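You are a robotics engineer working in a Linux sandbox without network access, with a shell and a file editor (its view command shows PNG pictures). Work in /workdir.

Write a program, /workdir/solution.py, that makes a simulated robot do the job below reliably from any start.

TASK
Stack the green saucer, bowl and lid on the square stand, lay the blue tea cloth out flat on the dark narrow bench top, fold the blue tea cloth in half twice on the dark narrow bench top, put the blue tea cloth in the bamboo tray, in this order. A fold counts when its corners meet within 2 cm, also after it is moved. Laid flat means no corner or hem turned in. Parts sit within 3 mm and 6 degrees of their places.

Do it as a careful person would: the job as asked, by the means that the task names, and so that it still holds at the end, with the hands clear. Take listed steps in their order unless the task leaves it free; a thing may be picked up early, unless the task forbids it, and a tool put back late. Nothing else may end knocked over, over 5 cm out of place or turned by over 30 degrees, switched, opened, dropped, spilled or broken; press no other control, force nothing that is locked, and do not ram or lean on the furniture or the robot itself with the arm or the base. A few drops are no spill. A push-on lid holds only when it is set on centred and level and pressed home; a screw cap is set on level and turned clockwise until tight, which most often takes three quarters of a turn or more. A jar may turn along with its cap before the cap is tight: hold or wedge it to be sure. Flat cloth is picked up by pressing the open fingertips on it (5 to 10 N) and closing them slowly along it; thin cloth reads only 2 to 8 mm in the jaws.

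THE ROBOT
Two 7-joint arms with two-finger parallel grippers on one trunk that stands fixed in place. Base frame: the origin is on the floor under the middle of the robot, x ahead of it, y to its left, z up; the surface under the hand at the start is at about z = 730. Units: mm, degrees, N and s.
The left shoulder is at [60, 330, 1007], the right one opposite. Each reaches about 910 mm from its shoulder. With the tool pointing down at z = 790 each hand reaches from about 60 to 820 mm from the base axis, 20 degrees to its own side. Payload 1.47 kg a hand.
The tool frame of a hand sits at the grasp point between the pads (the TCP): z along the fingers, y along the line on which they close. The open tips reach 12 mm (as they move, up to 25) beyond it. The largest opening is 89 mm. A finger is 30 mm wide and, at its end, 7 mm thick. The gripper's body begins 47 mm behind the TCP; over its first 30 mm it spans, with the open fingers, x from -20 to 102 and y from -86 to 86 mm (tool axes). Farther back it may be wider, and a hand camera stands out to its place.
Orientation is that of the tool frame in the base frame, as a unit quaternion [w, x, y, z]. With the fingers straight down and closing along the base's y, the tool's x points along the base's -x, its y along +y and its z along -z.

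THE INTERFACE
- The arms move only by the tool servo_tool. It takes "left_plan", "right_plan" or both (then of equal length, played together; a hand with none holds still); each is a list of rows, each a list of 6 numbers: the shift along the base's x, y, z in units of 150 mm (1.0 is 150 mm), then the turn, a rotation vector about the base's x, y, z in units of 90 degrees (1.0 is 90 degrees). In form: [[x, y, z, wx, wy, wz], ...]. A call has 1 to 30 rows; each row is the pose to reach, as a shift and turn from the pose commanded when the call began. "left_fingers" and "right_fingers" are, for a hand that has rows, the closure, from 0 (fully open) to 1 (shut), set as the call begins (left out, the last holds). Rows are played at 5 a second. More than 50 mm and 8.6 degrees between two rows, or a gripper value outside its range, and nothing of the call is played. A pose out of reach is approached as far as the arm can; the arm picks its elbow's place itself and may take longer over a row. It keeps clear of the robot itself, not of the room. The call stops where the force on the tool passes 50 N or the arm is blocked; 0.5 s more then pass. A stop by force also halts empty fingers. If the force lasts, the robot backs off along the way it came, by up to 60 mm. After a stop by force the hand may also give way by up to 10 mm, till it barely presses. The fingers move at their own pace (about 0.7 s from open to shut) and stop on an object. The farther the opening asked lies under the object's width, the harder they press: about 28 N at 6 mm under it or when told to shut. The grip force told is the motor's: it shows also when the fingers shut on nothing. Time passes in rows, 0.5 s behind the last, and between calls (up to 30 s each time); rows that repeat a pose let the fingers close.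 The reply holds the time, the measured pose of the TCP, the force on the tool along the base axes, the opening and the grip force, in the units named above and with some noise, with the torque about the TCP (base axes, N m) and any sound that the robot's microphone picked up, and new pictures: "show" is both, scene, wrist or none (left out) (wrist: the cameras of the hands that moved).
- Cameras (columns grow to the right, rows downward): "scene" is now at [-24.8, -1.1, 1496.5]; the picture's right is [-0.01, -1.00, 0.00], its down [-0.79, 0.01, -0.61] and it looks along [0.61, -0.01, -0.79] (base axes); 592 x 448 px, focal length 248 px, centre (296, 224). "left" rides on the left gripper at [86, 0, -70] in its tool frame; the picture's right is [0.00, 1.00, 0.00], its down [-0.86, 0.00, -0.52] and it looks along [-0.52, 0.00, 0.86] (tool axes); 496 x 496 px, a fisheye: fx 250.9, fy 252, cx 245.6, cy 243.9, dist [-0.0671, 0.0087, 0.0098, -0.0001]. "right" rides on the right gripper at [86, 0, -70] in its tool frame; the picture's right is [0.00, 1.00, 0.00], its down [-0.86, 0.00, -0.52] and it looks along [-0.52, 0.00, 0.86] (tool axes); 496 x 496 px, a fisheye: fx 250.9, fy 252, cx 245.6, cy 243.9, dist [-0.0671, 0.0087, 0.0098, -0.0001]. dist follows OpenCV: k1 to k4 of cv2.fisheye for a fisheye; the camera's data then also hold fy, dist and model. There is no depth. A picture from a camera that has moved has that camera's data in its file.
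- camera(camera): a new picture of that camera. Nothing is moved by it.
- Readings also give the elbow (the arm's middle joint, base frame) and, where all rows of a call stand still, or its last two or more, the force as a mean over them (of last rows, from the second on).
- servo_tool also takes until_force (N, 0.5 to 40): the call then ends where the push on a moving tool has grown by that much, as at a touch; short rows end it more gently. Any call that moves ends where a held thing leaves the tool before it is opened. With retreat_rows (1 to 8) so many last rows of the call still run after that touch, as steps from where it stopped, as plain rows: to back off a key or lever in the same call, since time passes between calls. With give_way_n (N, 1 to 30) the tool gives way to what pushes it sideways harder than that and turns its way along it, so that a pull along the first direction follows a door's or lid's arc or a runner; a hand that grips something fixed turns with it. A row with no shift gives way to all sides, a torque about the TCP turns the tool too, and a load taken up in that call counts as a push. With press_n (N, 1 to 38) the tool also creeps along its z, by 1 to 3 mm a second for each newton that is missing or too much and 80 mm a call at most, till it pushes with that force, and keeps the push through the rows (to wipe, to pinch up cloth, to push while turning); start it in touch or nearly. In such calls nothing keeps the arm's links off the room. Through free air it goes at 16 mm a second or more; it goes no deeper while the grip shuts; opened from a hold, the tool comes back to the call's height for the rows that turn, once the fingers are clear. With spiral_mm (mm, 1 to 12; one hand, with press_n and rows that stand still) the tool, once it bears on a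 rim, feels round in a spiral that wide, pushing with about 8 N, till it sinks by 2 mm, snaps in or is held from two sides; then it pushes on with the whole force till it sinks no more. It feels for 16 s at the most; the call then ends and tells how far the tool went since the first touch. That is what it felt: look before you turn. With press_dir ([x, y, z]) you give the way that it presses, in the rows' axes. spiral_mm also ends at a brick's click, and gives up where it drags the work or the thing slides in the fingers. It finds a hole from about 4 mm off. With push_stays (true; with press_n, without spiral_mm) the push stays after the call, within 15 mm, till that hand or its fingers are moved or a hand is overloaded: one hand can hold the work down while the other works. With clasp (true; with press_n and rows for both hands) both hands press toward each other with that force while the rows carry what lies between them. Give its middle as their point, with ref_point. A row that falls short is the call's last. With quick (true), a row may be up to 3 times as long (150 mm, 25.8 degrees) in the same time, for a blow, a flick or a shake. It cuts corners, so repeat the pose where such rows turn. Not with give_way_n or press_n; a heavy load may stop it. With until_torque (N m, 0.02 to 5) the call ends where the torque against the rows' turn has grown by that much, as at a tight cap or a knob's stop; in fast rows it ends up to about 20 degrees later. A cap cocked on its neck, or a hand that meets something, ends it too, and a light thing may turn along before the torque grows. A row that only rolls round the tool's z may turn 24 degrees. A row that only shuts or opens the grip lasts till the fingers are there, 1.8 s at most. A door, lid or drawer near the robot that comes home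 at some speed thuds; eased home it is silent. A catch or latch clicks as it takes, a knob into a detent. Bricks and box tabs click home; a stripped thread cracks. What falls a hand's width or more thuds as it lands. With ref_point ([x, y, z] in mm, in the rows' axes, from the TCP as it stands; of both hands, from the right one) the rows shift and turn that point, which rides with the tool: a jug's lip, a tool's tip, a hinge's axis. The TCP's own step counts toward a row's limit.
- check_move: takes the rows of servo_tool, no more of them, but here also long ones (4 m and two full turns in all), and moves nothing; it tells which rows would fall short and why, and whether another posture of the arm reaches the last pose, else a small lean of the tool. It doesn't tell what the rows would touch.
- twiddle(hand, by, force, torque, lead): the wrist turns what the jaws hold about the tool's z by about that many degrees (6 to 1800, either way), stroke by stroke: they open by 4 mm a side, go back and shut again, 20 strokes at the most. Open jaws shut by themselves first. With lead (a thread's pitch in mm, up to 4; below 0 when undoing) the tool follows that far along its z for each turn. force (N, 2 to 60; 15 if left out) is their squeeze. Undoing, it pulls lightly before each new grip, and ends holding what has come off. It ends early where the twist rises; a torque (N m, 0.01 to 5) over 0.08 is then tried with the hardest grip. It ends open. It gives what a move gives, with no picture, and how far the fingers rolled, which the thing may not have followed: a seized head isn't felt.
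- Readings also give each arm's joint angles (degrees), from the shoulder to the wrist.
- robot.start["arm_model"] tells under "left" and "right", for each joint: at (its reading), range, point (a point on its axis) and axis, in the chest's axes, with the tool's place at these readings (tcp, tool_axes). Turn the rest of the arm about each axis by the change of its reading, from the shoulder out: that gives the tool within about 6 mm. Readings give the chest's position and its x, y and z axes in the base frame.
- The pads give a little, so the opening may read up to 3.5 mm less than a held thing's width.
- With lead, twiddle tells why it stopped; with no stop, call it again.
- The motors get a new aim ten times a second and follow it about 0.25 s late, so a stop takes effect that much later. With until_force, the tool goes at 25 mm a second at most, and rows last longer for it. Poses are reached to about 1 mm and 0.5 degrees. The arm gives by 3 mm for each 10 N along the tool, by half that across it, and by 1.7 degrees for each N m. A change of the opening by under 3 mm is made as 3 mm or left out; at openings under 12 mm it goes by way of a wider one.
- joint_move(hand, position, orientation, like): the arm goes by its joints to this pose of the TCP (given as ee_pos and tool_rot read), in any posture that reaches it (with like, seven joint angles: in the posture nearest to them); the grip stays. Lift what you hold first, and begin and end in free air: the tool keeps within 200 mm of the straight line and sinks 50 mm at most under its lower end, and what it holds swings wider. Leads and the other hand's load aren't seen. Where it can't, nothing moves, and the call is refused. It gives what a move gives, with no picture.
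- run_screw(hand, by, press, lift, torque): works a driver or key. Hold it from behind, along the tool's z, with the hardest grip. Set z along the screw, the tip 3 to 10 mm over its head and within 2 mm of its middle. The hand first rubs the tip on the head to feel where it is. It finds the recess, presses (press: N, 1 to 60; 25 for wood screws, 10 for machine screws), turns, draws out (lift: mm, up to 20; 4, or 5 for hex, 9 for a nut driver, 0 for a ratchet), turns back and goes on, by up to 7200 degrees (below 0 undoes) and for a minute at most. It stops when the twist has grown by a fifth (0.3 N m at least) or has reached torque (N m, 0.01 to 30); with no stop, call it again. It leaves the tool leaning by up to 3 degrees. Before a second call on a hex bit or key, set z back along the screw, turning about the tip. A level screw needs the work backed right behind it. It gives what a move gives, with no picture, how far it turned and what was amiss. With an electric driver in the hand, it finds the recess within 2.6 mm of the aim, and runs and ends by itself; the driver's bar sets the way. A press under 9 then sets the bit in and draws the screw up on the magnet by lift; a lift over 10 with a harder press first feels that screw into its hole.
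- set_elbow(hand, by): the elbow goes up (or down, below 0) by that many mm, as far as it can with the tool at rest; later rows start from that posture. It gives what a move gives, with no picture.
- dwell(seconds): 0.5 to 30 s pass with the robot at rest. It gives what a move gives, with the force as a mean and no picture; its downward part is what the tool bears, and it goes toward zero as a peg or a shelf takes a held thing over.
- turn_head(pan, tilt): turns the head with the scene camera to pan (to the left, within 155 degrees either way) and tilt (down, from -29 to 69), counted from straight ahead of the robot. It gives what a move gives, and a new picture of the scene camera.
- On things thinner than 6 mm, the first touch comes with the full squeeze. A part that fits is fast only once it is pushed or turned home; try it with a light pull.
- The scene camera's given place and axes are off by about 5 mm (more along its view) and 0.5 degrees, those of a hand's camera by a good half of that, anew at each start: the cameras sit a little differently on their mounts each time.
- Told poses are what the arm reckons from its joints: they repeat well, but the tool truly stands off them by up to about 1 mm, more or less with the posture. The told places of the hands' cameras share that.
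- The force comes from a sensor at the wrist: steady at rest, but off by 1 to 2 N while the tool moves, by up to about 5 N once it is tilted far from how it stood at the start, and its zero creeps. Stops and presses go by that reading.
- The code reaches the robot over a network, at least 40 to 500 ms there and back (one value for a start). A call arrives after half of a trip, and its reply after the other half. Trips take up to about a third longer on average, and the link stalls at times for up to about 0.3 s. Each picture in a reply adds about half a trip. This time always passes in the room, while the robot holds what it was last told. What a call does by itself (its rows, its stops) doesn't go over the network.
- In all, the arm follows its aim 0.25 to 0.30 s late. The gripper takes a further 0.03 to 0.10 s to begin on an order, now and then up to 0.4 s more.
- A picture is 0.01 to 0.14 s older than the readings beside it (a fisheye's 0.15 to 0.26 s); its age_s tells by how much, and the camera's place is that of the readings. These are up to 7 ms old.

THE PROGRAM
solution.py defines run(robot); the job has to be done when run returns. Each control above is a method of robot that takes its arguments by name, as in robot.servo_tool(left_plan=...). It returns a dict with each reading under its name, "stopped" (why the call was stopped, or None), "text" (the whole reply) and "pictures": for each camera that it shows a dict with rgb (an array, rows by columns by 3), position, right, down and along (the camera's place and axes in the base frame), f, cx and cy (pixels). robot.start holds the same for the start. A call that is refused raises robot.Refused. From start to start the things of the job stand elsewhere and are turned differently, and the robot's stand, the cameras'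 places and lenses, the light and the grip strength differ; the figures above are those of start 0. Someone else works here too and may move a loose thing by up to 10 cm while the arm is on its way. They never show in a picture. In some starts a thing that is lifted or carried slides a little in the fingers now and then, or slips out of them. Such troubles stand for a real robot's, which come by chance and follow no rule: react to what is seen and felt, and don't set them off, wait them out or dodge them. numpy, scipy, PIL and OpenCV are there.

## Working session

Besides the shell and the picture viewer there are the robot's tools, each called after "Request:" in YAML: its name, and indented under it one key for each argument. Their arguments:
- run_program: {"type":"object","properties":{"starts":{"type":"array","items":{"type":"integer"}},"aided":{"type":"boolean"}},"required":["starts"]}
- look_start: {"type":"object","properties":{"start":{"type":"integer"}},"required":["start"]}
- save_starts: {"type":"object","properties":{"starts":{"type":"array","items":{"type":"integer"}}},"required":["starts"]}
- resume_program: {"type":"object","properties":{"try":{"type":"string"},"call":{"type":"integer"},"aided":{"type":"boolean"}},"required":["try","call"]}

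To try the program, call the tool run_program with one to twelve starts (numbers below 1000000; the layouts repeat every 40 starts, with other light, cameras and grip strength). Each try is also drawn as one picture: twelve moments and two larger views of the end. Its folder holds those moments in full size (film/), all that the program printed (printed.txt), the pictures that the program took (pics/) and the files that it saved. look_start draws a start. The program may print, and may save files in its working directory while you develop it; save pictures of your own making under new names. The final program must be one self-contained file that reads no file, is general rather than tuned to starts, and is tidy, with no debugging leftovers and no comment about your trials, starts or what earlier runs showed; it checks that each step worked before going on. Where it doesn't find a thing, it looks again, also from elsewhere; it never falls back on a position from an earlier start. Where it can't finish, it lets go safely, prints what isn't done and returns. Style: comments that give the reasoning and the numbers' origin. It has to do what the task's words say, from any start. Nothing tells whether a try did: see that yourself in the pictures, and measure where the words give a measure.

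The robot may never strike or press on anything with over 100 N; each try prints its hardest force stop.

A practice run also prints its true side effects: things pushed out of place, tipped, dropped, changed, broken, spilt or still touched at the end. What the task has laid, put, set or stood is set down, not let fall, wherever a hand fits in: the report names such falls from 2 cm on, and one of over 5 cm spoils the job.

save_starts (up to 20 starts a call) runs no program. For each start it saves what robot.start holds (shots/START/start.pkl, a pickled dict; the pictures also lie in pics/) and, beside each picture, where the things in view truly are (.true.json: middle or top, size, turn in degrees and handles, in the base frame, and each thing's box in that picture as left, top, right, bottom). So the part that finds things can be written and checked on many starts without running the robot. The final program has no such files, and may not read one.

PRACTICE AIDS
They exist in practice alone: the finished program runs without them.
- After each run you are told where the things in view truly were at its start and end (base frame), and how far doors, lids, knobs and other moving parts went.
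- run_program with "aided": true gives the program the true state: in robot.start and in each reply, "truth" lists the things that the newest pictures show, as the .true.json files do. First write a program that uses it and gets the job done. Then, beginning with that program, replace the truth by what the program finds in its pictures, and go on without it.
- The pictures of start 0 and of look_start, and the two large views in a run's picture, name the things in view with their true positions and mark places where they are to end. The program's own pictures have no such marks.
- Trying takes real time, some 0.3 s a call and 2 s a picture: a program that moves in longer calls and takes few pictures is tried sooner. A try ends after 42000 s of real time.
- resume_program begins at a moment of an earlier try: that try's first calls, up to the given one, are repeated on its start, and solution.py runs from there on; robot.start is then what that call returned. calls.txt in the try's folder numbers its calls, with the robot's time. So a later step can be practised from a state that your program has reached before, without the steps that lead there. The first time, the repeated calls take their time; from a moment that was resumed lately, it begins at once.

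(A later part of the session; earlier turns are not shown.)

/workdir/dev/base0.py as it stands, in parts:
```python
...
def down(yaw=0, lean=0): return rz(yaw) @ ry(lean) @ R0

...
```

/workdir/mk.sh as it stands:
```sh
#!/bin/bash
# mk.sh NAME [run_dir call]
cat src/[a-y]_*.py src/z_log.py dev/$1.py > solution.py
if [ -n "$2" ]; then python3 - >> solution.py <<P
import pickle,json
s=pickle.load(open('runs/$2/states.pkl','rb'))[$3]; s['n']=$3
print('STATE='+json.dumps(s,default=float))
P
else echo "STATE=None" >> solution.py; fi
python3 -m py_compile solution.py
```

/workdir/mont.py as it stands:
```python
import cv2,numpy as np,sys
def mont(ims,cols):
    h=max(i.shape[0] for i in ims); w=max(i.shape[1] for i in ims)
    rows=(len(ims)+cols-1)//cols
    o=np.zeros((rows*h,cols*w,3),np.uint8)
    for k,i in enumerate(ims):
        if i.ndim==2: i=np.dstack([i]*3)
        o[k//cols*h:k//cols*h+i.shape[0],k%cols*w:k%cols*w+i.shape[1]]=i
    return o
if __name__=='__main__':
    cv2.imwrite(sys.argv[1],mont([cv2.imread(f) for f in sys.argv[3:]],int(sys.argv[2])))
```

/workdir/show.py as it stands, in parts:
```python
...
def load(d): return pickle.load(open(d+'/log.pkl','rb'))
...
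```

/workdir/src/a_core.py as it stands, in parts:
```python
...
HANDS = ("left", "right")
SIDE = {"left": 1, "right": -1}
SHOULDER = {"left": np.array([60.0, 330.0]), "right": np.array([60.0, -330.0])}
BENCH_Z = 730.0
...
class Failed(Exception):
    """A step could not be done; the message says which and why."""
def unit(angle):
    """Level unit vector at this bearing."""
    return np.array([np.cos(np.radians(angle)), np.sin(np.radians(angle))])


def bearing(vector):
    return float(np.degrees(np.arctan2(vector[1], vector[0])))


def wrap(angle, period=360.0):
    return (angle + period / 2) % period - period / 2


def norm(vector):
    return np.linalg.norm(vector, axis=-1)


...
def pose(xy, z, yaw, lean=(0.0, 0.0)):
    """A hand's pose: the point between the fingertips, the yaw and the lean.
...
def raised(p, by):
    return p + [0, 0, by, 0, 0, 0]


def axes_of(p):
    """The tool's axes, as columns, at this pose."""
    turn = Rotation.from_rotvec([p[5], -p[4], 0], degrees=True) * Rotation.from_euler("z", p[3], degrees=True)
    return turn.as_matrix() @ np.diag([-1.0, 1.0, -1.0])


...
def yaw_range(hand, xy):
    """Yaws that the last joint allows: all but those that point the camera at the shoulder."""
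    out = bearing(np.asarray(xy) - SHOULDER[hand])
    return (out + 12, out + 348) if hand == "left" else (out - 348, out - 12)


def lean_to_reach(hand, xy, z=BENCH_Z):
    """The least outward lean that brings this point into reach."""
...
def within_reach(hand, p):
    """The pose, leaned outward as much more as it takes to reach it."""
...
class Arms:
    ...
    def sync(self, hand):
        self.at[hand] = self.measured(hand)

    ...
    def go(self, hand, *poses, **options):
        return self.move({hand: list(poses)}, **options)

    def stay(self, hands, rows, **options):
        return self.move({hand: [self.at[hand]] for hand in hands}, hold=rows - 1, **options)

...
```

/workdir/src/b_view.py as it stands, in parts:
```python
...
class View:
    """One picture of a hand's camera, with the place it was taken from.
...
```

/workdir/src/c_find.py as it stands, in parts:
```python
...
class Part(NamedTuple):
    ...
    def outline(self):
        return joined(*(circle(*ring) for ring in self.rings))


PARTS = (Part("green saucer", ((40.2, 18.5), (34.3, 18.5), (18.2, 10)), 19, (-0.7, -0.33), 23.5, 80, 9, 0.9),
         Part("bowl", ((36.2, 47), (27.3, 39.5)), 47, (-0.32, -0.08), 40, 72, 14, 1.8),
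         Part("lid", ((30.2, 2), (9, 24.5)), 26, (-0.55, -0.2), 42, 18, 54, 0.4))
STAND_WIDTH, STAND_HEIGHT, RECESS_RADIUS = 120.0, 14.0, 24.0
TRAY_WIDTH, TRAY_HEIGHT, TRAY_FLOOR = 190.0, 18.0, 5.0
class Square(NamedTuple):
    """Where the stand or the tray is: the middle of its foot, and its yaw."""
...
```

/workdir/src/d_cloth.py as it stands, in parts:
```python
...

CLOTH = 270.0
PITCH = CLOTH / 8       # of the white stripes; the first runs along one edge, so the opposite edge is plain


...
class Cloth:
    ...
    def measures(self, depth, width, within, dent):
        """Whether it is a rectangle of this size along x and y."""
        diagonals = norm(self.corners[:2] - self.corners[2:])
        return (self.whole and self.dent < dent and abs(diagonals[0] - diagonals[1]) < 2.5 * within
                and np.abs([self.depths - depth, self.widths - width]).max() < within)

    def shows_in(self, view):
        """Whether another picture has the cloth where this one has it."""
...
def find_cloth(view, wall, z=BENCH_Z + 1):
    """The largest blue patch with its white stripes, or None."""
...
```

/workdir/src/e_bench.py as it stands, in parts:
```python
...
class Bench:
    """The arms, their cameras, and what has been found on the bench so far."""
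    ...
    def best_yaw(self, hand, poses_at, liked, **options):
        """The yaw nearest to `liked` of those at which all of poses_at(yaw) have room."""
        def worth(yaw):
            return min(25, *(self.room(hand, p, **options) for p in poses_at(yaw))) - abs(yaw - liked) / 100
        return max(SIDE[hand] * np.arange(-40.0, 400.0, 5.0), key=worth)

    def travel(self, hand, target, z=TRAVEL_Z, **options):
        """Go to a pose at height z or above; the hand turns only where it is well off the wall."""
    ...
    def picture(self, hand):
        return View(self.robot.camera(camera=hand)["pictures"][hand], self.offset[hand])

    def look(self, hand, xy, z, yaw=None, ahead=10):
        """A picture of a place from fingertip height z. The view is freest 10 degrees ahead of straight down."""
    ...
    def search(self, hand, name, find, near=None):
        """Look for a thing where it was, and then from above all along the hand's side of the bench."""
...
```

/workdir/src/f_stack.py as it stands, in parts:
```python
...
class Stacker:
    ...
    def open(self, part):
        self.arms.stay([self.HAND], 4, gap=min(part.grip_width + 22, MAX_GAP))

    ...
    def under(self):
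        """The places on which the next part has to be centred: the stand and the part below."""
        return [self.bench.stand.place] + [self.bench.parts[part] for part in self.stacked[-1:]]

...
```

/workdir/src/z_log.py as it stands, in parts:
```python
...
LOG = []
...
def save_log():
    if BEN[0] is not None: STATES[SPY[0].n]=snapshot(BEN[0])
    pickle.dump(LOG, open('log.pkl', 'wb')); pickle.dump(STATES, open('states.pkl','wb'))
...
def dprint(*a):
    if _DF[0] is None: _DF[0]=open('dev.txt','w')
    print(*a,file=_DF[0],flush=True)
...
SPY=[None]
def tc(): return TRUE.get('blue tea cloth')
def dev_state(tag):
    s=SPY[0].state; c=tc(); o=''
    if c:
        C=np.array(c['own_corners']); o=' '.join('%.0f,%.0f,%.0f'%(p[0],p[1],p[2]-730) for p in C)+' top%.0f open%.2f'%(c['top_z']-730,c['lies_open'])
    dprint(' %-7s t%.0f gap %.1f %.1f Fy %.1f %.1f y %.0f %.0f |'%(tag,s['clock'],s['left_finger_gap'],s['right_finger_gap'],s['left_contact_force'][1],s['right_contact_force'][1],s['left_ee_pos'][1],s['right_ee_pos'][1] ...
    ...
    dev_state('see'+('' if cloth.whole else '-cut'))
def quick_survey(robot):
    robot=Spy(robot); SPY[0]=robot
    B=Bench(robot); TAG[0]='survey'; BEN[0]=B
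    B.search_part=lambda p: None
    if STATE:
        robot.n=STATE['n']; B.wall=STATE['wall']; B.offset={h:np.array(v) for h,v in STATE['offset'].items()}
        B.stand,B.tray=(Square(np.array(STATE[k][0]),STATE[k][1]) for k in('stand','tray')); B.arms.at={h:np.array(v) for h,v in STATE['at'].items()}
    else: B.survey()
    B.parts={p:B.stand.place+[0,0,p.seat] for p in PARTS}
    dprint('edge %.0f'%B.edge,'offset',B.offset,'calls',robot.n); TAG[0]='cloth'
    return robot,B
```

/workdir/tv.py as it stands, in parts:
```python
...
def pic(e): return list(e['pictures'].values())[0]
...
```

```bash
cd /workdir && cat > src/g_hands.py <<'E'


# ---------------------------------------------------------------- handling the cloth

LAYING_YAW = {"left": 90.0, "right": -270.0}    # jaws along x, and both cameras on the side away from the stack


class Disturbed(Exception):
    """The cloth was moved, missed or lost in the middle of a step: it has to be looked at again."""


def apart(left, right):
    """The level distance between the two grippers' bodies at these poses."""
    body = np.array([(-22, -86), (102, -86), (115, 0), (102, 86), (-22, 86), (-50, 30), (-50, -30)], float)
    hulls = [(p[:2] + body @ axes_of(p)[:2, :2].T).astype(np.float32) for p in (left, right)]
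    return -max(cv2.pointPolygonTest(a, tuple(map(float, point)), True) for a, b in (hulls, hulls[::-1]) for point in b)


def outside(points, thing, width):
    """How far the nearest of some points is outside a square thing."""
    own = (np.asarray(points)[..., :2] - thing.place[:2]) @ unit(thing.yaw + np.array([0, 90]))
    return np.abs(own).max(-1).min() - width / 2


class ClothHands:
    """What the hands can do with the cloth."""

    def __init__(self, bench):
        self.bench = bench
        self.arms = bench.arms
        self.expected = None    # about where the cloth is

    def lane(self):
        """The y range that is free between the tray and the stand."""
        def half(thing, width):
            return width / 2 * np.abs(unit(thing.yaw)).sum()
        tray, stand = self.bench.tray, self.bench.stand
        return tray.place[1] + half(tray, TRAY_WIDTH), stand.place[1] - half(stand, STAND_WIDTH)

    def room(self, hand, p, gap):
        """Like Bench.room, for fingers that go down to the bench: they also have to miss the stand and the tray."""
        bench = self.bench
        tips = p[:2] + np.array([(x, y * (gap / 2 + 8)) for x in (-15, 15) for y in (-1, 1)]) @ axes_of(p)[:2, :2].T
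        return min(bench.room(hand, p, gap), 8 + outside(tips, bench.stand, STAND_WIDTH),
                   8 + outside(tips, bench.tray, TRAY_WIDTH), 10 + tips[:, 0].min() - bench.edge)

    def aside(self, hand):
        """Take a hand out of the other's way and view."""
        here = self.arms.at[hand]
        if SIDE[hand] * here[1] < 350:
            xy = (np.clip(here[0], 380, 500), 400 * SIDE[hand])
            low, high = yaw_range(hand, xy)
            self.bench.travel(hand, pose(xy, 940, np.clip(here[3], low + 10, high - 10)), z=900)

    def see(self, hand, z=BENCH_Z + 1, height=940):
        """The cloth's whole outline, seen from above."""
        bench = self.bench
        self.aside("right" if hand == "left" else "left")
        if self.expected is None:
            self.expected = np.array([bench.wall - 200, np.mean(self.lane())])
        for _ in range(3):
            cloth = find_cloth(bench.look(hand, self.expected, height, LAYING_YAW[hand]), bench.wall, z)
            if cloth is None:
                cloth = bench.search(hand, "cloth", lambda view: find_cloth(view, bench.wall, z))
            self.expected, height = cloth.middle, 950
            if cloth.whole:
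                break
        dev_cloth(cloth)  # DEV
        return cloth

    def move(self, ways, **options):
        trouble = self.arms.move(ways, **options)
        if trouble:
            raise Disturbed(trouble)

    def follow(self, hands, stops, **options):
        """Move the hands in their planes of y through stops of (mm from the front edge, height, lean along x)."""
        at = self.arms.at
        self.move({hand: [within_reach(hand, pose((self.bench.edge + x, at[hand][1]), BENCH_Z + z, at[hand][3], (lean, 0)))
                          for x, z, lean in stops] for hand in hands}, **options)

    def touch(self, cloth, poses, opening, force):
        """Bring the fingertips down on the cloth and press."""
        for hand, p in poses.items():
            if self.bench.travel(hand, within_reach(hand, raised(p, 110)), gap=opening):
                raise Disturbed("a hand did not get over the cloth")
        self.move({hand: [raised(p, 9)] for hand, p in poses.items()}, step=25, hold=1)
        if not cloth.shows_in(self.bench.picture(next(iter(poses)))):
            raise Disturbed("the cloth was moved")
        self.arms.stay(poses, 5, press_n=force)

    def slide(self, shifts, force):
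        """Draw the cloth over the bench under the pressing fingertips, which grip it better than the bench does."""
        self.move({hand: [self.arms.at[hand] + [*shift, 0, 0, 0, 0]] for hand, shift in shifts.items()},
                  step=9, press_n=force)
        self.withdraw(shifts)

    def pinch(self, cloth, poses, opening, force, stages, rise):
        """Gather a pleat between the fingertips, closing by stages under pressure and wholly after a little rise."""
        arms = self.arms
        self.touch(cloth, poses, opening, force)
        for gap in stages:
            arms.stay(poses, 4, press_n=force, gap=gap)
        arms.move({hand: [raised(arms.at[hand], rise)] for hand in poses}, hold=1)
        arms.stay(poses, 5 if stages[-1] else 1, gap=0)
        for hand in poses:
            arms.sync(hand)
        dev_state('pinched')  # DEV
        self.check_held(poses)

    def holds(self, hand):
        return 0.8 < self.arms.gap(hand) < 14

    def check_held(self, hands):
        if not all(self.holds(hand) for hand in hands):
            raise Disturbed("the fingers are empty")

    def withdraw(self, hands):
        at = self.arms.at
        self.arms.move({hand: [raised(at[hand], 40), within_reach(hand, raised(at[hand], 130))] for hand in hands}, step=25)

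    def let_go(self):
        """After a mishap, set down on the bench whatever is still held, and raise the hands."""
        arms, bench = self.arms, self.bench
        lifted = [hand for hand in HANDS if self.holds(hand) and arms.at[hand][2] > BENCH_Z + 30]
        for hand in HANDS:
            if hand not in lifted[:1]:
                arms.stay([hand], 3, gap=40)
                if arms.at[hand][2] < bench.TRAVEL_Z:
                    self.withdraw([hand])
                if lifted:
                    self.aside(hand)
        for hand in lifted[:1]:
            # Held by a corner it hangs as long as its diagonal; drawn along as it is lowered, it doesn't bunch.
            lane, yaw = np.mean(self.lane()), arms.at[hand][3]
            stops = [(arms.at[hand][:2], 330), ((bench.edge + 70, lane), 330), ((bench.edge + 270, lane), 25)]
            arms.go(hand, *[within_reach(hand, pose(xy, BENCH_Z + z, yaw)) for xy, z in stops], step=25)
            arms.stay([hand], 4, gap=40)
            self.withdraw([hand])
            self.expected = np.array([bench.edge + 170, lane])
E
cat > src/h_spread.py <<'E'


# ---------------------------------------------------------------- laying the cloth flat

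class Grip(NamedTuple):
    """Where to pinch a corner, and the direction in which the hem to be held up leaves it."""
    place: np.ndarray
    hem: float


class Spreader:
    """Holds the cloth up by two neighbouring corners, draws it onto the bench over the front edge and smooths it.

    The edge straightens the hem that hangs free. If a grip was not at a real
    corner, the cloth still ends more open than it was, and the next round does better.
    """

    ALONG = 17.0        # from the corner to the pinch along the hem: half a finger's width
    FLAP = 50.0         # from the hem to the pinch: long enough to be laid out and then pressed on
    OPENING = 36.0
    SPAN = CLOTH - 2 * ALONG - 3

    def __init__(self, hands):
        self.hands, self.bench, self.arms = hands, hands.bench, hands.arms

    def grip_at(self, corner, side):
        hem = corner.sides[side]
        inward = hem[::-1] * ([-1, 1] if side == 0 else [1, -1])
        along = self.ALONG + 2 + self.FLAP * max(corner.sides[0] @ corner.sides[1], 0)
        return Grip(corner.place + along * hem + (self.FLAP + 2) * inward, bearing(hem))

    def pairs(self, cloth):
        """Pairs of grips, each with a measure of how likely they are neighbouring corners."""
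        tips = cloth.tips()
        for a in tips:
            for b in tips:
                span, arc = norm(a.place - b.place), (b.arc - a.arc) % len(cloth.outline)
                # The stripes cross the hem between a striped and a plain corner, and run along that between like ones.
                matching = (a.crossed == 0, b.crossed == 1) == (a.striped != b.striped,) * 2
                if 130 < span < CLOTH + 25 and arc < len(cloth.outline) / 2 + 30:
                    worth = a.likeness + b.likeness + 0.3 * matching + 0.4 * np.exp(-((arc - CLOTH) / 50) ** 2) + span / 1000
                    yield worth, (self.grip_at(a, 0), self.grip_at(b, 1))

    def options(self, hand, grip):
        """The best few ways to take a grip: their worth, the pose, and the yaw at which the hem then runs along y."""
        end = (self.bench.edge + CLOTH - self.FLAP, np.mean(self.hands.lane()) + SIDE[hand] * self.SPAN / 2)
        turn = wrap(-90 * SIDE[hand] - grip.hem)
        found = []
        for square_on in (90 * SIDE[hand] - turn, 270 * SIDE[hand] - turn):
            for skew in (0, -10, 10, -20, 20):
                p = pose(grip.place, BENCH_Z, square_on + skew)
                room = min(self.hands.room(hand, p, self.OPENING),
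                           self.bench.room(hand, pose(end, BENCH_Z + 20, p[3] + turn), self.OPENING))
                found.append((min(room - 10, 0) - 3 * norm(lean_to_reach(hand, p[:2])) - abs(skew) / 4, p, p[3] + turn))
        return sorted(found, key=lambda option: -option[0])[:6]

    def plan(self, grips):
        """The best way to take two grips: by how many mm it is too tight, its poses and its last yaws."""
        if (grips[1].place - grips[0].place)[1] > -90:
            grips = grips[::-1]     # which brings the flap to the far side, as `lay` wants it
        left, right = (self.options(hand, grip) for hand, grip in zip(HANDS, grips))
        return min(((-a[0] - b[0] - min(apart(a[1], b[1]), 0), dict(zip(HANDS, (a[1], b[1]))), dict(zip(HANDS, (a[2], b[2]))))
                    for a in left for b in right), key=lambda plan: plan[0])

    def fetch(self, cloth):
        """Slide the cloth to the middle of the lane, where both hands have room."""
        hands = self.hands
        goal = np.array([self.bench.edge + 165, np.mean(hands.lane())])
        inner = cloth.outline.mean(0)
        hand = min(HANDS, key=lambda hand: norm(inner - SHOULDER[hand]))
        lean = lean_to_reach(hand, inner)
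        yaw = self.bench.best_yaw(hand, lambda yaw: [pose(inner, BENCH_Z, yaw, lean)], 180 * SIDE[hand], gap=40)
        hands.aside("right" if hand == "left" else "left")
        hands.touch(cloth, {hand: pose(inner, BENCH_Z + 8, yaw, lean)}, 40, 4)
        hands.slide({hand: goal - cloth.middle}, 4)
        hands.expected = goal

    def hold_up(self, yaws):
        """Lift the pinched corners till the cloth hangs free, swing them into line with y and stretch the hem."""
        hands, start, top = self.hands, dict(self.arms.at), BENCH_Z + CLOTH
        across, middle = (start["left"] - start["right"])[:2], (start["left"] + start["right"])[:2] / 2
        span, lane = min(norm(across), self.SPAN), np.mean(hands.lane())

        def line(share, x, z, span):
            heading = bearing(across) + share * wrap(90 - bearing(across))
            centre = np.array([x, middle[1] + share * (lane - middle[1])])
            return {hand: within_reach(hand, pose(centre + SIDE[hand] * span / 2 * unit(heading), z,
                                                  start[hand][3] + share * (yaws[hand] - start[hand][3]))) for hand in HANDS}

        x = min(middle[0], self.bench.edge + 150)
        stops = [line(0, middle[0], BENCH_Z + 100, span), line(0, x, top - 30, span)]
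        stops += [line(share, x, top, span) for share in (0.33, 0.67, 1)]
        hands.move({hand: [stop[hand] for stop in stops] for hand in HANDS}, step=25, hold=1)
        # Points that are nearer to each other than two corners come taut sooner.
        self.arms.move({hand: [p] for hand, p in line(1, x, top, self.SPAN).items()}, step=2.5, until_force=3)
        dev_state('taut')  # DEV
        hands.check_held(HANDS)

    def lay(self):
        hands, hanging = self.hands, CLOTH - self.FLAP
        hands.follow(HANDS, [(-15, hanging + 50, 0)], step=25, hold=3)
        hands.follow(HANDS, [(-15, hanging - 45, 0), (90, 115, 0), (hanging - 2, self.FLAP + 2, 0)], step=20)
        # Backing off a little as the flap comes down lays it out ahead; going on would roll it under.
        hands.follow(HANDS, [(hanging - 2, self.FLAP - 8, 0), (hanging - 22, 22, 0)], step=7, hold=1)
        self.arms.stay(HANDS, 4, gap=30)
        hands.withdraw(HANDS)
        hands.expected = np.array([self.bench.edge + 125, np.mean(hands.lane())])

    def smooth(self, cloth):
        """Draw out the pleat that `lay` leaves, by the far hem. The rest of the cloth's weight holds against it."""
        ahead, left = unit(cloth.yaw), unit(cloth.yaw + 90)
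        poses, shifts = {}, {}
        for hand, corner, depth in zip(HANDS, cloth.corners[[2, 1]], cloth.depths):
            offsets = cloth.outline - corner
            hem = offsets[(np.abs(offsets @ left + SIDE[hand] * 24) < 10) & (offsets @ ahead > -40)]
            place = corner - SIDE[hand] * 24 * left + ((np.median(hem @ ahead) if len(hem) else 0) - 13) * ahead
            shifts[hand] = max(FLAT - depth + 4, 0) * ahead + 1.5 * SIDE[hand] * left
            poses[hand] = pose(place, BENCH_Z, LAYING_YAW[hand] + cloth.yaw, lean_to_reach(hand, place + shifts[hand]))
        self.hands.touch(cloth, poses, 0, 3)
        self.hands.slide(shifts, 3)
        self.hands.expected = cloth.middle + np.mean(list(shifts.values()), axis=0) / 2

    def relay(self, cloth, turned):
        """Take the likeliest corners that the hands can get at, and lay the cloth anew."""
        def worth(pair):
            across = unit(bearing(pair[1][1].place - pair[1][0].place))[1]
            # The near pair would leave its flap on top. A pair that has just failed is left for a side's.
            return pair[0] - 0.6 * (across < -0.5) - 0.5 * (turned and across > 0.7)

        pairs = sorted(self.pairs(cloth), key=worth, reverse=True)[:4]
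        plans = [(worth(pair), *self.plan(pair[1])) for pair in pairs]
        dprint('pairs', ' '.join('%.2f/%.0f' % p[:2] for p in plans))  # DEV
        off_middle = norm(cloth.middle - [self.bench.edge + 165, np.mean(self.hands.lane())]) > 45
        if off_middle and (not plans or plans[0][1] > 14):
            return self.fetch(cloth)
        _, tight, poses, yaws = max(plans, key=lambda plan: plan[0] - plan[1] / 30, default=(0, np.inf, 0, 0))
        if tight > 25:
            return self.shake_out(cloth)
        dprint('  take', *(p[[0, 1, 3]].round() for p in poses.values()))  # DEV
        self.hands.pinch(cloth, poses, self.OPENING, 7, [0], 4)
        self.hold_up(yaws)
        self.lay()

    def shake_out(self, cloth):
        """Where two hands find no hold, lift the cloth by one tip and let it down again: that shows other corners."""
        options = [(tip.likeness + worth / 30, hand, p) for tip in cloth.tips() for side in (0, 1) for hand in HANDS
                   for worth, p, _ in self.options(hand, self.grip_at(tip, side))[:1] if worth > -15]
        if not options:
            return self.fetch(cloth)
        _, hand, p = max(options, key=lambda option: option[0])
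        self.hands.aside("right" if hand == "left" else "left")
        self.hands.pinch(cloth, {hand: p}, self.OPENING, 7, [0], 4)
        self.hands.move({hand: [within_reach(hand, raised(self.arms.at[hand], 100))]}, step=25)
        self.hands.let_go()

    def spread(self):
        """Returns the cloth once it is seen to lie flat."""
        smoothings = lays = 0
        for _ in range(24):
            cloth = self.hands.see("left")
            if cloth.measures(FLAT, FLAT, within=8, dent=7.5):
                return cloth
            pleated = (cloth.dent < 16 and np.abs(cloth.widths - FLAT).max() < 14 and abs(cloth.yaw) < 20
                       and 170 < cloth.depths.min() < FLAT - 5)
            try:
                if pleated and smoothings < 3:
                    smoothings += 1
                    self.smooth(cloth)
                else:
                    self.relay(cloth, turned=lays > 0 and cloth.dent < 30)
                    smoothings, lays = 0, lays + 1
            except Disturbed as trouble:
                print(f"Spreading the cloth: {trouble}; looking again.")
                self.hands.let_go()
        raise Failed("the cloth could not be laid flat")
E
cat > src/i_fold.py <<'E'


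# ---------------------------------------------------------------- folding and putting away

class Folder:
    """Folds the cloth by lifting it along the line of the fold, so that its own weight brings the halves together."""

    HALF = CLOTH / 2

    def __init__(self, hands):
        self.hands, self.bench, self.arms = hands, hands.bench, hands.arms

    def lay_doubled(self, hands):
        """Draw the hanging halves over the front edge and let go with the fingers trailing, so that the fold lies down."""
        self.hands.follow(hands, [(-10, self.HALF + 30, 0)], step=20, hold=2)
        self.hands.follow(hands, [(-10, self.HALF - 48, 0), (50, 53, 0), (110, 30, -17), (172, 13, -35)], step=20, hold=1)
        dev_state('drawn')  # DEV
        self.arms.stay(hands, 3, gap=27)
        self.hands.follow(hands, [(200, 48, -35), (170, 130, 0)], step=30)

    def fold_once(self, cloth):
        near_right, far_right, far_left, near_left = cloth.corners
        ends = {"left": (near_left + far_left) / 2, "right": (near_right + far_right) / 2}
        across = bearing(ends["left"] - ends["right"])
        poses = {hand: pose(end - SIDE[hand] * 20 * unit(across), BENCH_Z, LAYING_YAW[hand] + across - 90)
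                 for hand, end in ends.items()}
        span, lane = norm((poses["left"] - poses["right"])[:2]), np.mean(self.hands.lane())
        self.hands.pinch(cloth, poses, 36, 7, [0], 4)
        self.hands.move({hand: [raised(self.arms.at[hand], 100),
                                pose((cloth.middle[0] - 30, lane + SIDE[hand] * (span / 2 - 1)), BENCH_Z + self.HALF + 30, LAYING_YAW[hand])]
                         for hand in HANDS}, step=20, hold=1)
        dev_state('up')  # DEV
        self.hands.check_held(HANDS)
        self.lay_doubled(HANDS)
        self.hands.expected = np.array([self.bench.edge + 115, lane])

    def fold_again(self, strip):
        hand, lane = "right", np.mean(self.hands.lane())
        near_right, far_right, far_left, near_left = strip.corners
        hems, crease = (near_left + near_right) / 2, (far_left + far_right) / 2
        across = bearing(near_left + far_left - near_right - far_right)
        # Toward the hems the two layers are loose; held there, they can't slide on each other.
        place = hems + 0.385 * (crease - hems)
        self.hands.aside("left")
        self.hands.pinch(strip, {hand: pose(place, BENCH_Z, across - 270)}, 60, 10, [36, 14], 8)
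        top = raised(self.arms.at[hand], self.HALF + 25)
        self.hands.move({hand: [top, pose((top[0], lane), top[2], -90)]}, step=20, hold=1)
        dev_state('up')  # DEV
        self.hands.check_held([hand])
        self.lay_doubled([hand])
        self.hands.expected = np.array([self.bench.edge + 115, lane])

    def put_in_tray(self, packet):
        """Pinch a low pleat along the last fold and trail the packet over the tray's rim, which keeps its layers in place."""
        hand, hands, arms = "right", self.hands, self.arms
        tray = self.bench.tray.place
        crease = (packet.corners[1] + packet.corners[2]) / 2
        yaw = bearing(packet.corners[2] - packet.corners[1]) - 90
        hands.pinch(packet, {hand: pose(crease - 15 * unit(yaw), BENCH_Z, yaw - 180)}, 42, 10, [27, 14], 5)
        start = arms.at[hand]
        rim = tray[1] + TRAY_WIDTH / 2
        # A quarter turn on a curve, so that the fold leads all the way.
        bend = [np.array([start[0], start[1]]), np.array([max(start[0], tray[0]) + 55, start[1]]),
                np.array([tray[0], (start[1] + rim) / 2]), np.array([tray[0], rim + 35])]
        curve = [pose(sum(w * p for w, p in zip(((1 - t) ** 3, 3 * t * (1 - t) ** 2, 3 * t * t * (1 - t), t ** 3), bend)),
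                      BENCH_Z + 10, start[3] + min(1.3 * t, 1) * (-270 - start[3])) for t in np.linspace(0.1, 1, 10)]
        hands.move({hand: curve}, step=15)
        dev_state('curve')  # DEV
        hands.move({hand: [pose((tray[0], y), BENCH_Z + z, -270) for y, z in (
            (rim + 12, 24), (rim - 40, 24), (tray[1] + 5, 18), (tray[1] - 62, 12))]}, step=12, hold=1)
        dev_state('in')  # DEV
        hands.check_held([hand])
        # Opening under a light push spreads the pleat again.
        arms.stay([hand], 4, gap=14)
        arms.stay([hand], 5, press_n=6)
        arms.stay([hand], 4, press_n=6, gap=46)
        hands.withdraw([hand])
        hands.expected = tray[:2]
E
python - <<'E'
s=open('/workdir/src/d_cloth.py').read()
s=s.replace("CLOTH = 270.0\n","CLOTH = 270.0\nFLAT = CLOTH + 8        # the outline in a picture takes in the cloth's thickness and some blur\n")
open('/workdir/src/d_cloth.py','w').write(s)
s=open('/workdir/src/z_log.py').read()
a=s.index("def dev_state"); b=s.index("def quick_survey")
s=s[:a]+'''def dev_state(tag,extra=''):
    s=SPY[0].state; c=tc(); o=''
    if c:
        C=np.array(c['own_corners']); o=' '.join('%.0f,%.0f,%.0f'%(p[0],p[1],p[2]-730) for p in C)+' top%.0f op%.2f'%(c['top_z']-730,c['lies_open'])
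        D=sorted(norm(C[i]-C[j]) for i in range(4) for j in range(i))
        if D[1]<60: o+=' PAIRS %.0f %.0f'%(D[0],D[1]) if D[5]>100 else ' SPREAD %.1f'%D[5]
    dprint(' #%d %-7s gap %.1f %.1f |'%(SPY[0].n,tag,s['left_finger_gap'],s['right_finger_gap']),o,extra)
def dev_cloth(cloth):
    LOG[-1]['offset']=cloth.view.place-np.array(cloth.view.picture['position']); LOG[-1]['see']=cloth.z
    dev_state('see'+('' if cloth.whole else '-cut'),'| d %.0f %.0f w %.0f %.0f dent %.1f'%(*cloth.depths,*cloth.widths,cloth.dent))
'''+s[b:]
open('/workdir/src/z_log.py','w').write(s)
E
cat > dev/c6.py <<'E'
def run(robot):
    t0=_time.time()
    robot,B=quick_survey(robot)
    try:
        H=ClothHands(B); F=Folder(H)
        cloth=Spreader(H).spread()
        F.fold_once(cloth)
        F.fold_again(H.see('left',733))
        F.put_in_tray(H.see('right',736,900))
        H.see('right',741,900)
    except (Failed,Disturbed) as e: print('FAILED',e)
    finally:
        save_log(); print(robot.n,'calls',round(_time.time()-t0))
E
./mk.sh c6; python - <<'E'
from tv import *
# offline smoke test of the planning on saved looks
class A: at={}
for d in ['runs/040_start1','runs/040_start5']:
  S=pickle.load(open(d+'/states.pkl','rb'))[30]
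  B=Bench.__new__(Bench); B.arms=A(); B.wall=S['wall']; B.stand,B.tray=(Square(np.array(S[k][0]),S[k][1]) for k in('stand','tray')); B.parts={p:B.stand.place+[0,0,p.seat] for p in PARTS}
  sp=Spreader(ClothHands(B))
  for e in load(d):
    if 'see' in e:
        cl=find_cloth(View(pic(e)),B.wall); t0=time.time()
        if cl.whole: print(e['n'],[(round(w,2),round(sp.plan(g)[0])) for w,g in sorted(sp.pairs(cl),key=lambda p:-p[0])[:4]],round(time.time()-t0,1))
E
```

```text
26 [(np.float64(2.65), 2), (np.float64(1.85), 0), (np.float64(1.81), 24), (np.float64(1.63), 26)] 0.1
53 [(np.float64(2.76), 0), (np.float64(2.53), 0), (np.float64(2.37), 3), (np.float64(2.16), 24)] 0.1
76 [(np.float64(2.74), 0), (np.float64(2.57), 0), (np.float64(2.28), 9), (np.float64(2.25), 10)] 0.1
26 [(np.float64(2.71), 5), (np.float64(1.83), 33), (np.float64(1.72), 2), (np.float64(1.46), 16)] 0.1
53 [(np.float64(2.73), 0), (np.float64(2.72), 0), (np.float64(2.72), 0), (np.float64(2.71), 0)] 0.1
76 [(np.float64(2.74), 0), (np.float64(2.72), 0), (np.float64(2.72), 0), (np.float64(2.68), 0)] 0.1
```

Request:
run_program:
  starts: [4,5]
  aided: true

```text
start 4: the program ran to its end; ended at 512 s after 245 calls; force stops 2, the hardest at 51 N; side effects: none; picture: runs/041_start4/film.png
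truly, at the start (base frame, mm): square brewing stand middle [576.0, 270.0, 737.0], turned 6.0 degrees; green saucer middle [664.0, 407.0, 739.0], turned 100.0 degrees; brewing bowl middle [414.0, 398.0, 753.0], turned -10.0 degrees; brewing bowl lid middle [348.0, 291.0, 743.0], turned 38.0 degrees; blue tea cloth middle [550.0, 13.0, 746.0], its own corners [[522.0, -42.0, 731.0], [506.0, 76.0, 732.0], [651.0, 80.0, 731.0], [545.0, -110.0, 731.0]], 32% lying open; dark narrow bench top top [524.0, -265.0, 730.0], turned -90.0 degrees; cloth tray top [500.0, -255.0, 735.0], turned -90.0 degrees; bamboo tray middle [500.0, -255.0, 739.0], turned -90.0 degrees; upper lantern storey middle [410.0, -455.0, 750.0], turned -90.0 degrees; large lantern roof middle [535.0, -500.0, 753.0], turned -90.0 degrees; finished pagoda lantern middle [678.0, -530.0, 869.0], turned -90.0 degrees; lantern floor middle [410.0, -555.0, 745.0], turned -90.0 degrees
truly, at the end (base frame, mm): square brewing stand middle [576.0, 270.0, 737.0], turned 6.0 degrees; green saucer middle [664.0, 407.0, 739.0], turned 100.0 degrees; brewing bowl middle [414.0, 398.0, 753.0], turned -10.0 degrees; brewing bowl lid middle [348.0, 291.0, 743.0], turned 38.0 degrees; blue tea cloth middle [491.0, 30.0, 744.0], its own corners [[494.0, -56.0, 731.0], [400.0, 19.0, 733.0], [465.0, 66.0, 733.0], [560.0, -74.0, 734.0]], 24% lying open; dark narrow bench top top [524.0, -265.0, 730.0], turned -90.0 degrees; cloth tray top [500.0, -255.0, 735.0], turned -90.0 degrees; bamboo tray middle [500.0, -255.0, 739.0], turned -90.0 degrees; upper lantern storey middle [410.0, -455.0, 750.0], turned -90.0 degrees
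Spreading the cloth: out of reach; looking again.
Spreading the cloth: a hand did not get over the cloth; looking again.
Spreading the cloth: a hand did not get over the cloth; looking again.
Spreading the cloth: a hand did not get over the cloth; looking again.
Spreading the cloth: a hand did not get over the cloth; looking again.
Spreading the cloth: a hand did not get over the cloth; looking again.
Spreading the cloth: a hand did not get over the cloth; looking again.
Spreading the cloth: a hand did not get over the cloth; looking again.
Spreading the cloth: a hand did not get over the cloth; looking again.
Spreading the cloth: a hand did not get over the cloth; looking again.
Spreading the cloth: a hand did not get over the cloth; looking again.
Spreading the cloth: a hand did not get over the cloth; looking again.
Spreading the cloth: a hand did not get over the cloth; looking again.
Spreading the cloth: a hand did not get over the cloth; looking again.
Spreading the cloth: a hand did not get over the cloth; looking again.
Spreading the cloth: a hand did not get over the cloth; looking again.
Spreading the cloth: a hand did not get over the cloth; looking again.
Spreading the cloth: a hand did not get over the cloth; looking again.
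Spreading the cloth: a hand did not get over the cloth; looking again.
Spreading the cloth: a hand did not get over the cloth; looking again.
Spreading the cloth: a hand did not get over the cloth; looking again.
Spreading the cloth: a hand did not get over the cloth; looking again.
FAILED the cloth could not be laid flat
245 calls 673

start 5: the program ran to its end; ended at 282 s after 116 calls; force stops 0; side effects: none; picture: runs/041_start5/film.png
truly, at the start (base frame, mm): square brewing stand middle [564.0, 241.0, 737.0], turned 133.0 degrees; green saucer middle [523.0, 412.0, 739.0], turned -14.0 degrees; brewing bowl middle [396.0, 398.0, 753.0], turned -38.0 degrees; brewing bowl lid middle [372.0, 276.0, 743.0], turned -160.0 degrees; blue tea cloth middle [547.0, -3.0, 748.0], its own corners [[526.0, -46.0, 733.0], [513.0, 74.0, 731.0], [614.0, 91.0, 731.0], [568.0, -135.0, 731.0]], 35% lying open; dark narrow bench top top [524.0, -265.0, 730.0], turned -90.0 degrees; cloth tray top [500.0, -255.0, 735.0], turned -90.0 degrees; bamboo tray middle [500.0, -255.0, 739.0], turned -90.0 degrees
truly, at the end (base frame, mm): square brewing stand middle [624.0, 280.0, 737.0], turned 133.0 degrees; green saucer middle [523.0, 412.0, 739.0], turned -14.0 degrees; brewing bowl middle [396.0, 398.0, 753.0], turned -38.0 degrees; brewing bowl lid middle [372.0, 276.0, 743.0], turned -160.0 degrees; blue tea cloth middle [507.0, -242.0, 744.0], its own corners [[433.0, -222.0, 731.0], [425.0, -240.0, 736.0], [465.0, -115.0, 731.0], [504.0, -249.0, 733.0]], 32% lying open; dark narrow bench top top [524.0, -265.0, 730.0], turned -90.0 degrees; cloth tray top [509.0, -355.0, 735.0], turned -90.0 degrees; bamboo tray middle [509.0, -355.0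, 739.0], turned -90.0 degrees; upper lantern storey middle [408.0, -465.0, 750.0], turned -94.0 degrees; large lantern roof middle [535.0, -502.0, 753.0], turned -90.0 degrees; lotus bud middle [427.0, 712.0, 796.0], turned -90.0 degrees; finished pagoda lantern middle [677.0, -530.0, 869.0], turned -90.0 degrees; small pink petal middle [288.0, 697.0, 769.0], turned 0.0 degrees; small pink petal middle [358.0, 731.0, 769.0], turned 0.0 degrees; lantern floor middle [410.0, -555.0, 745.0], turned -90.0 degrees; petal rack middle [353.0, 765.0, 740.0], turned -90.0 degrees
116 calls 779
```

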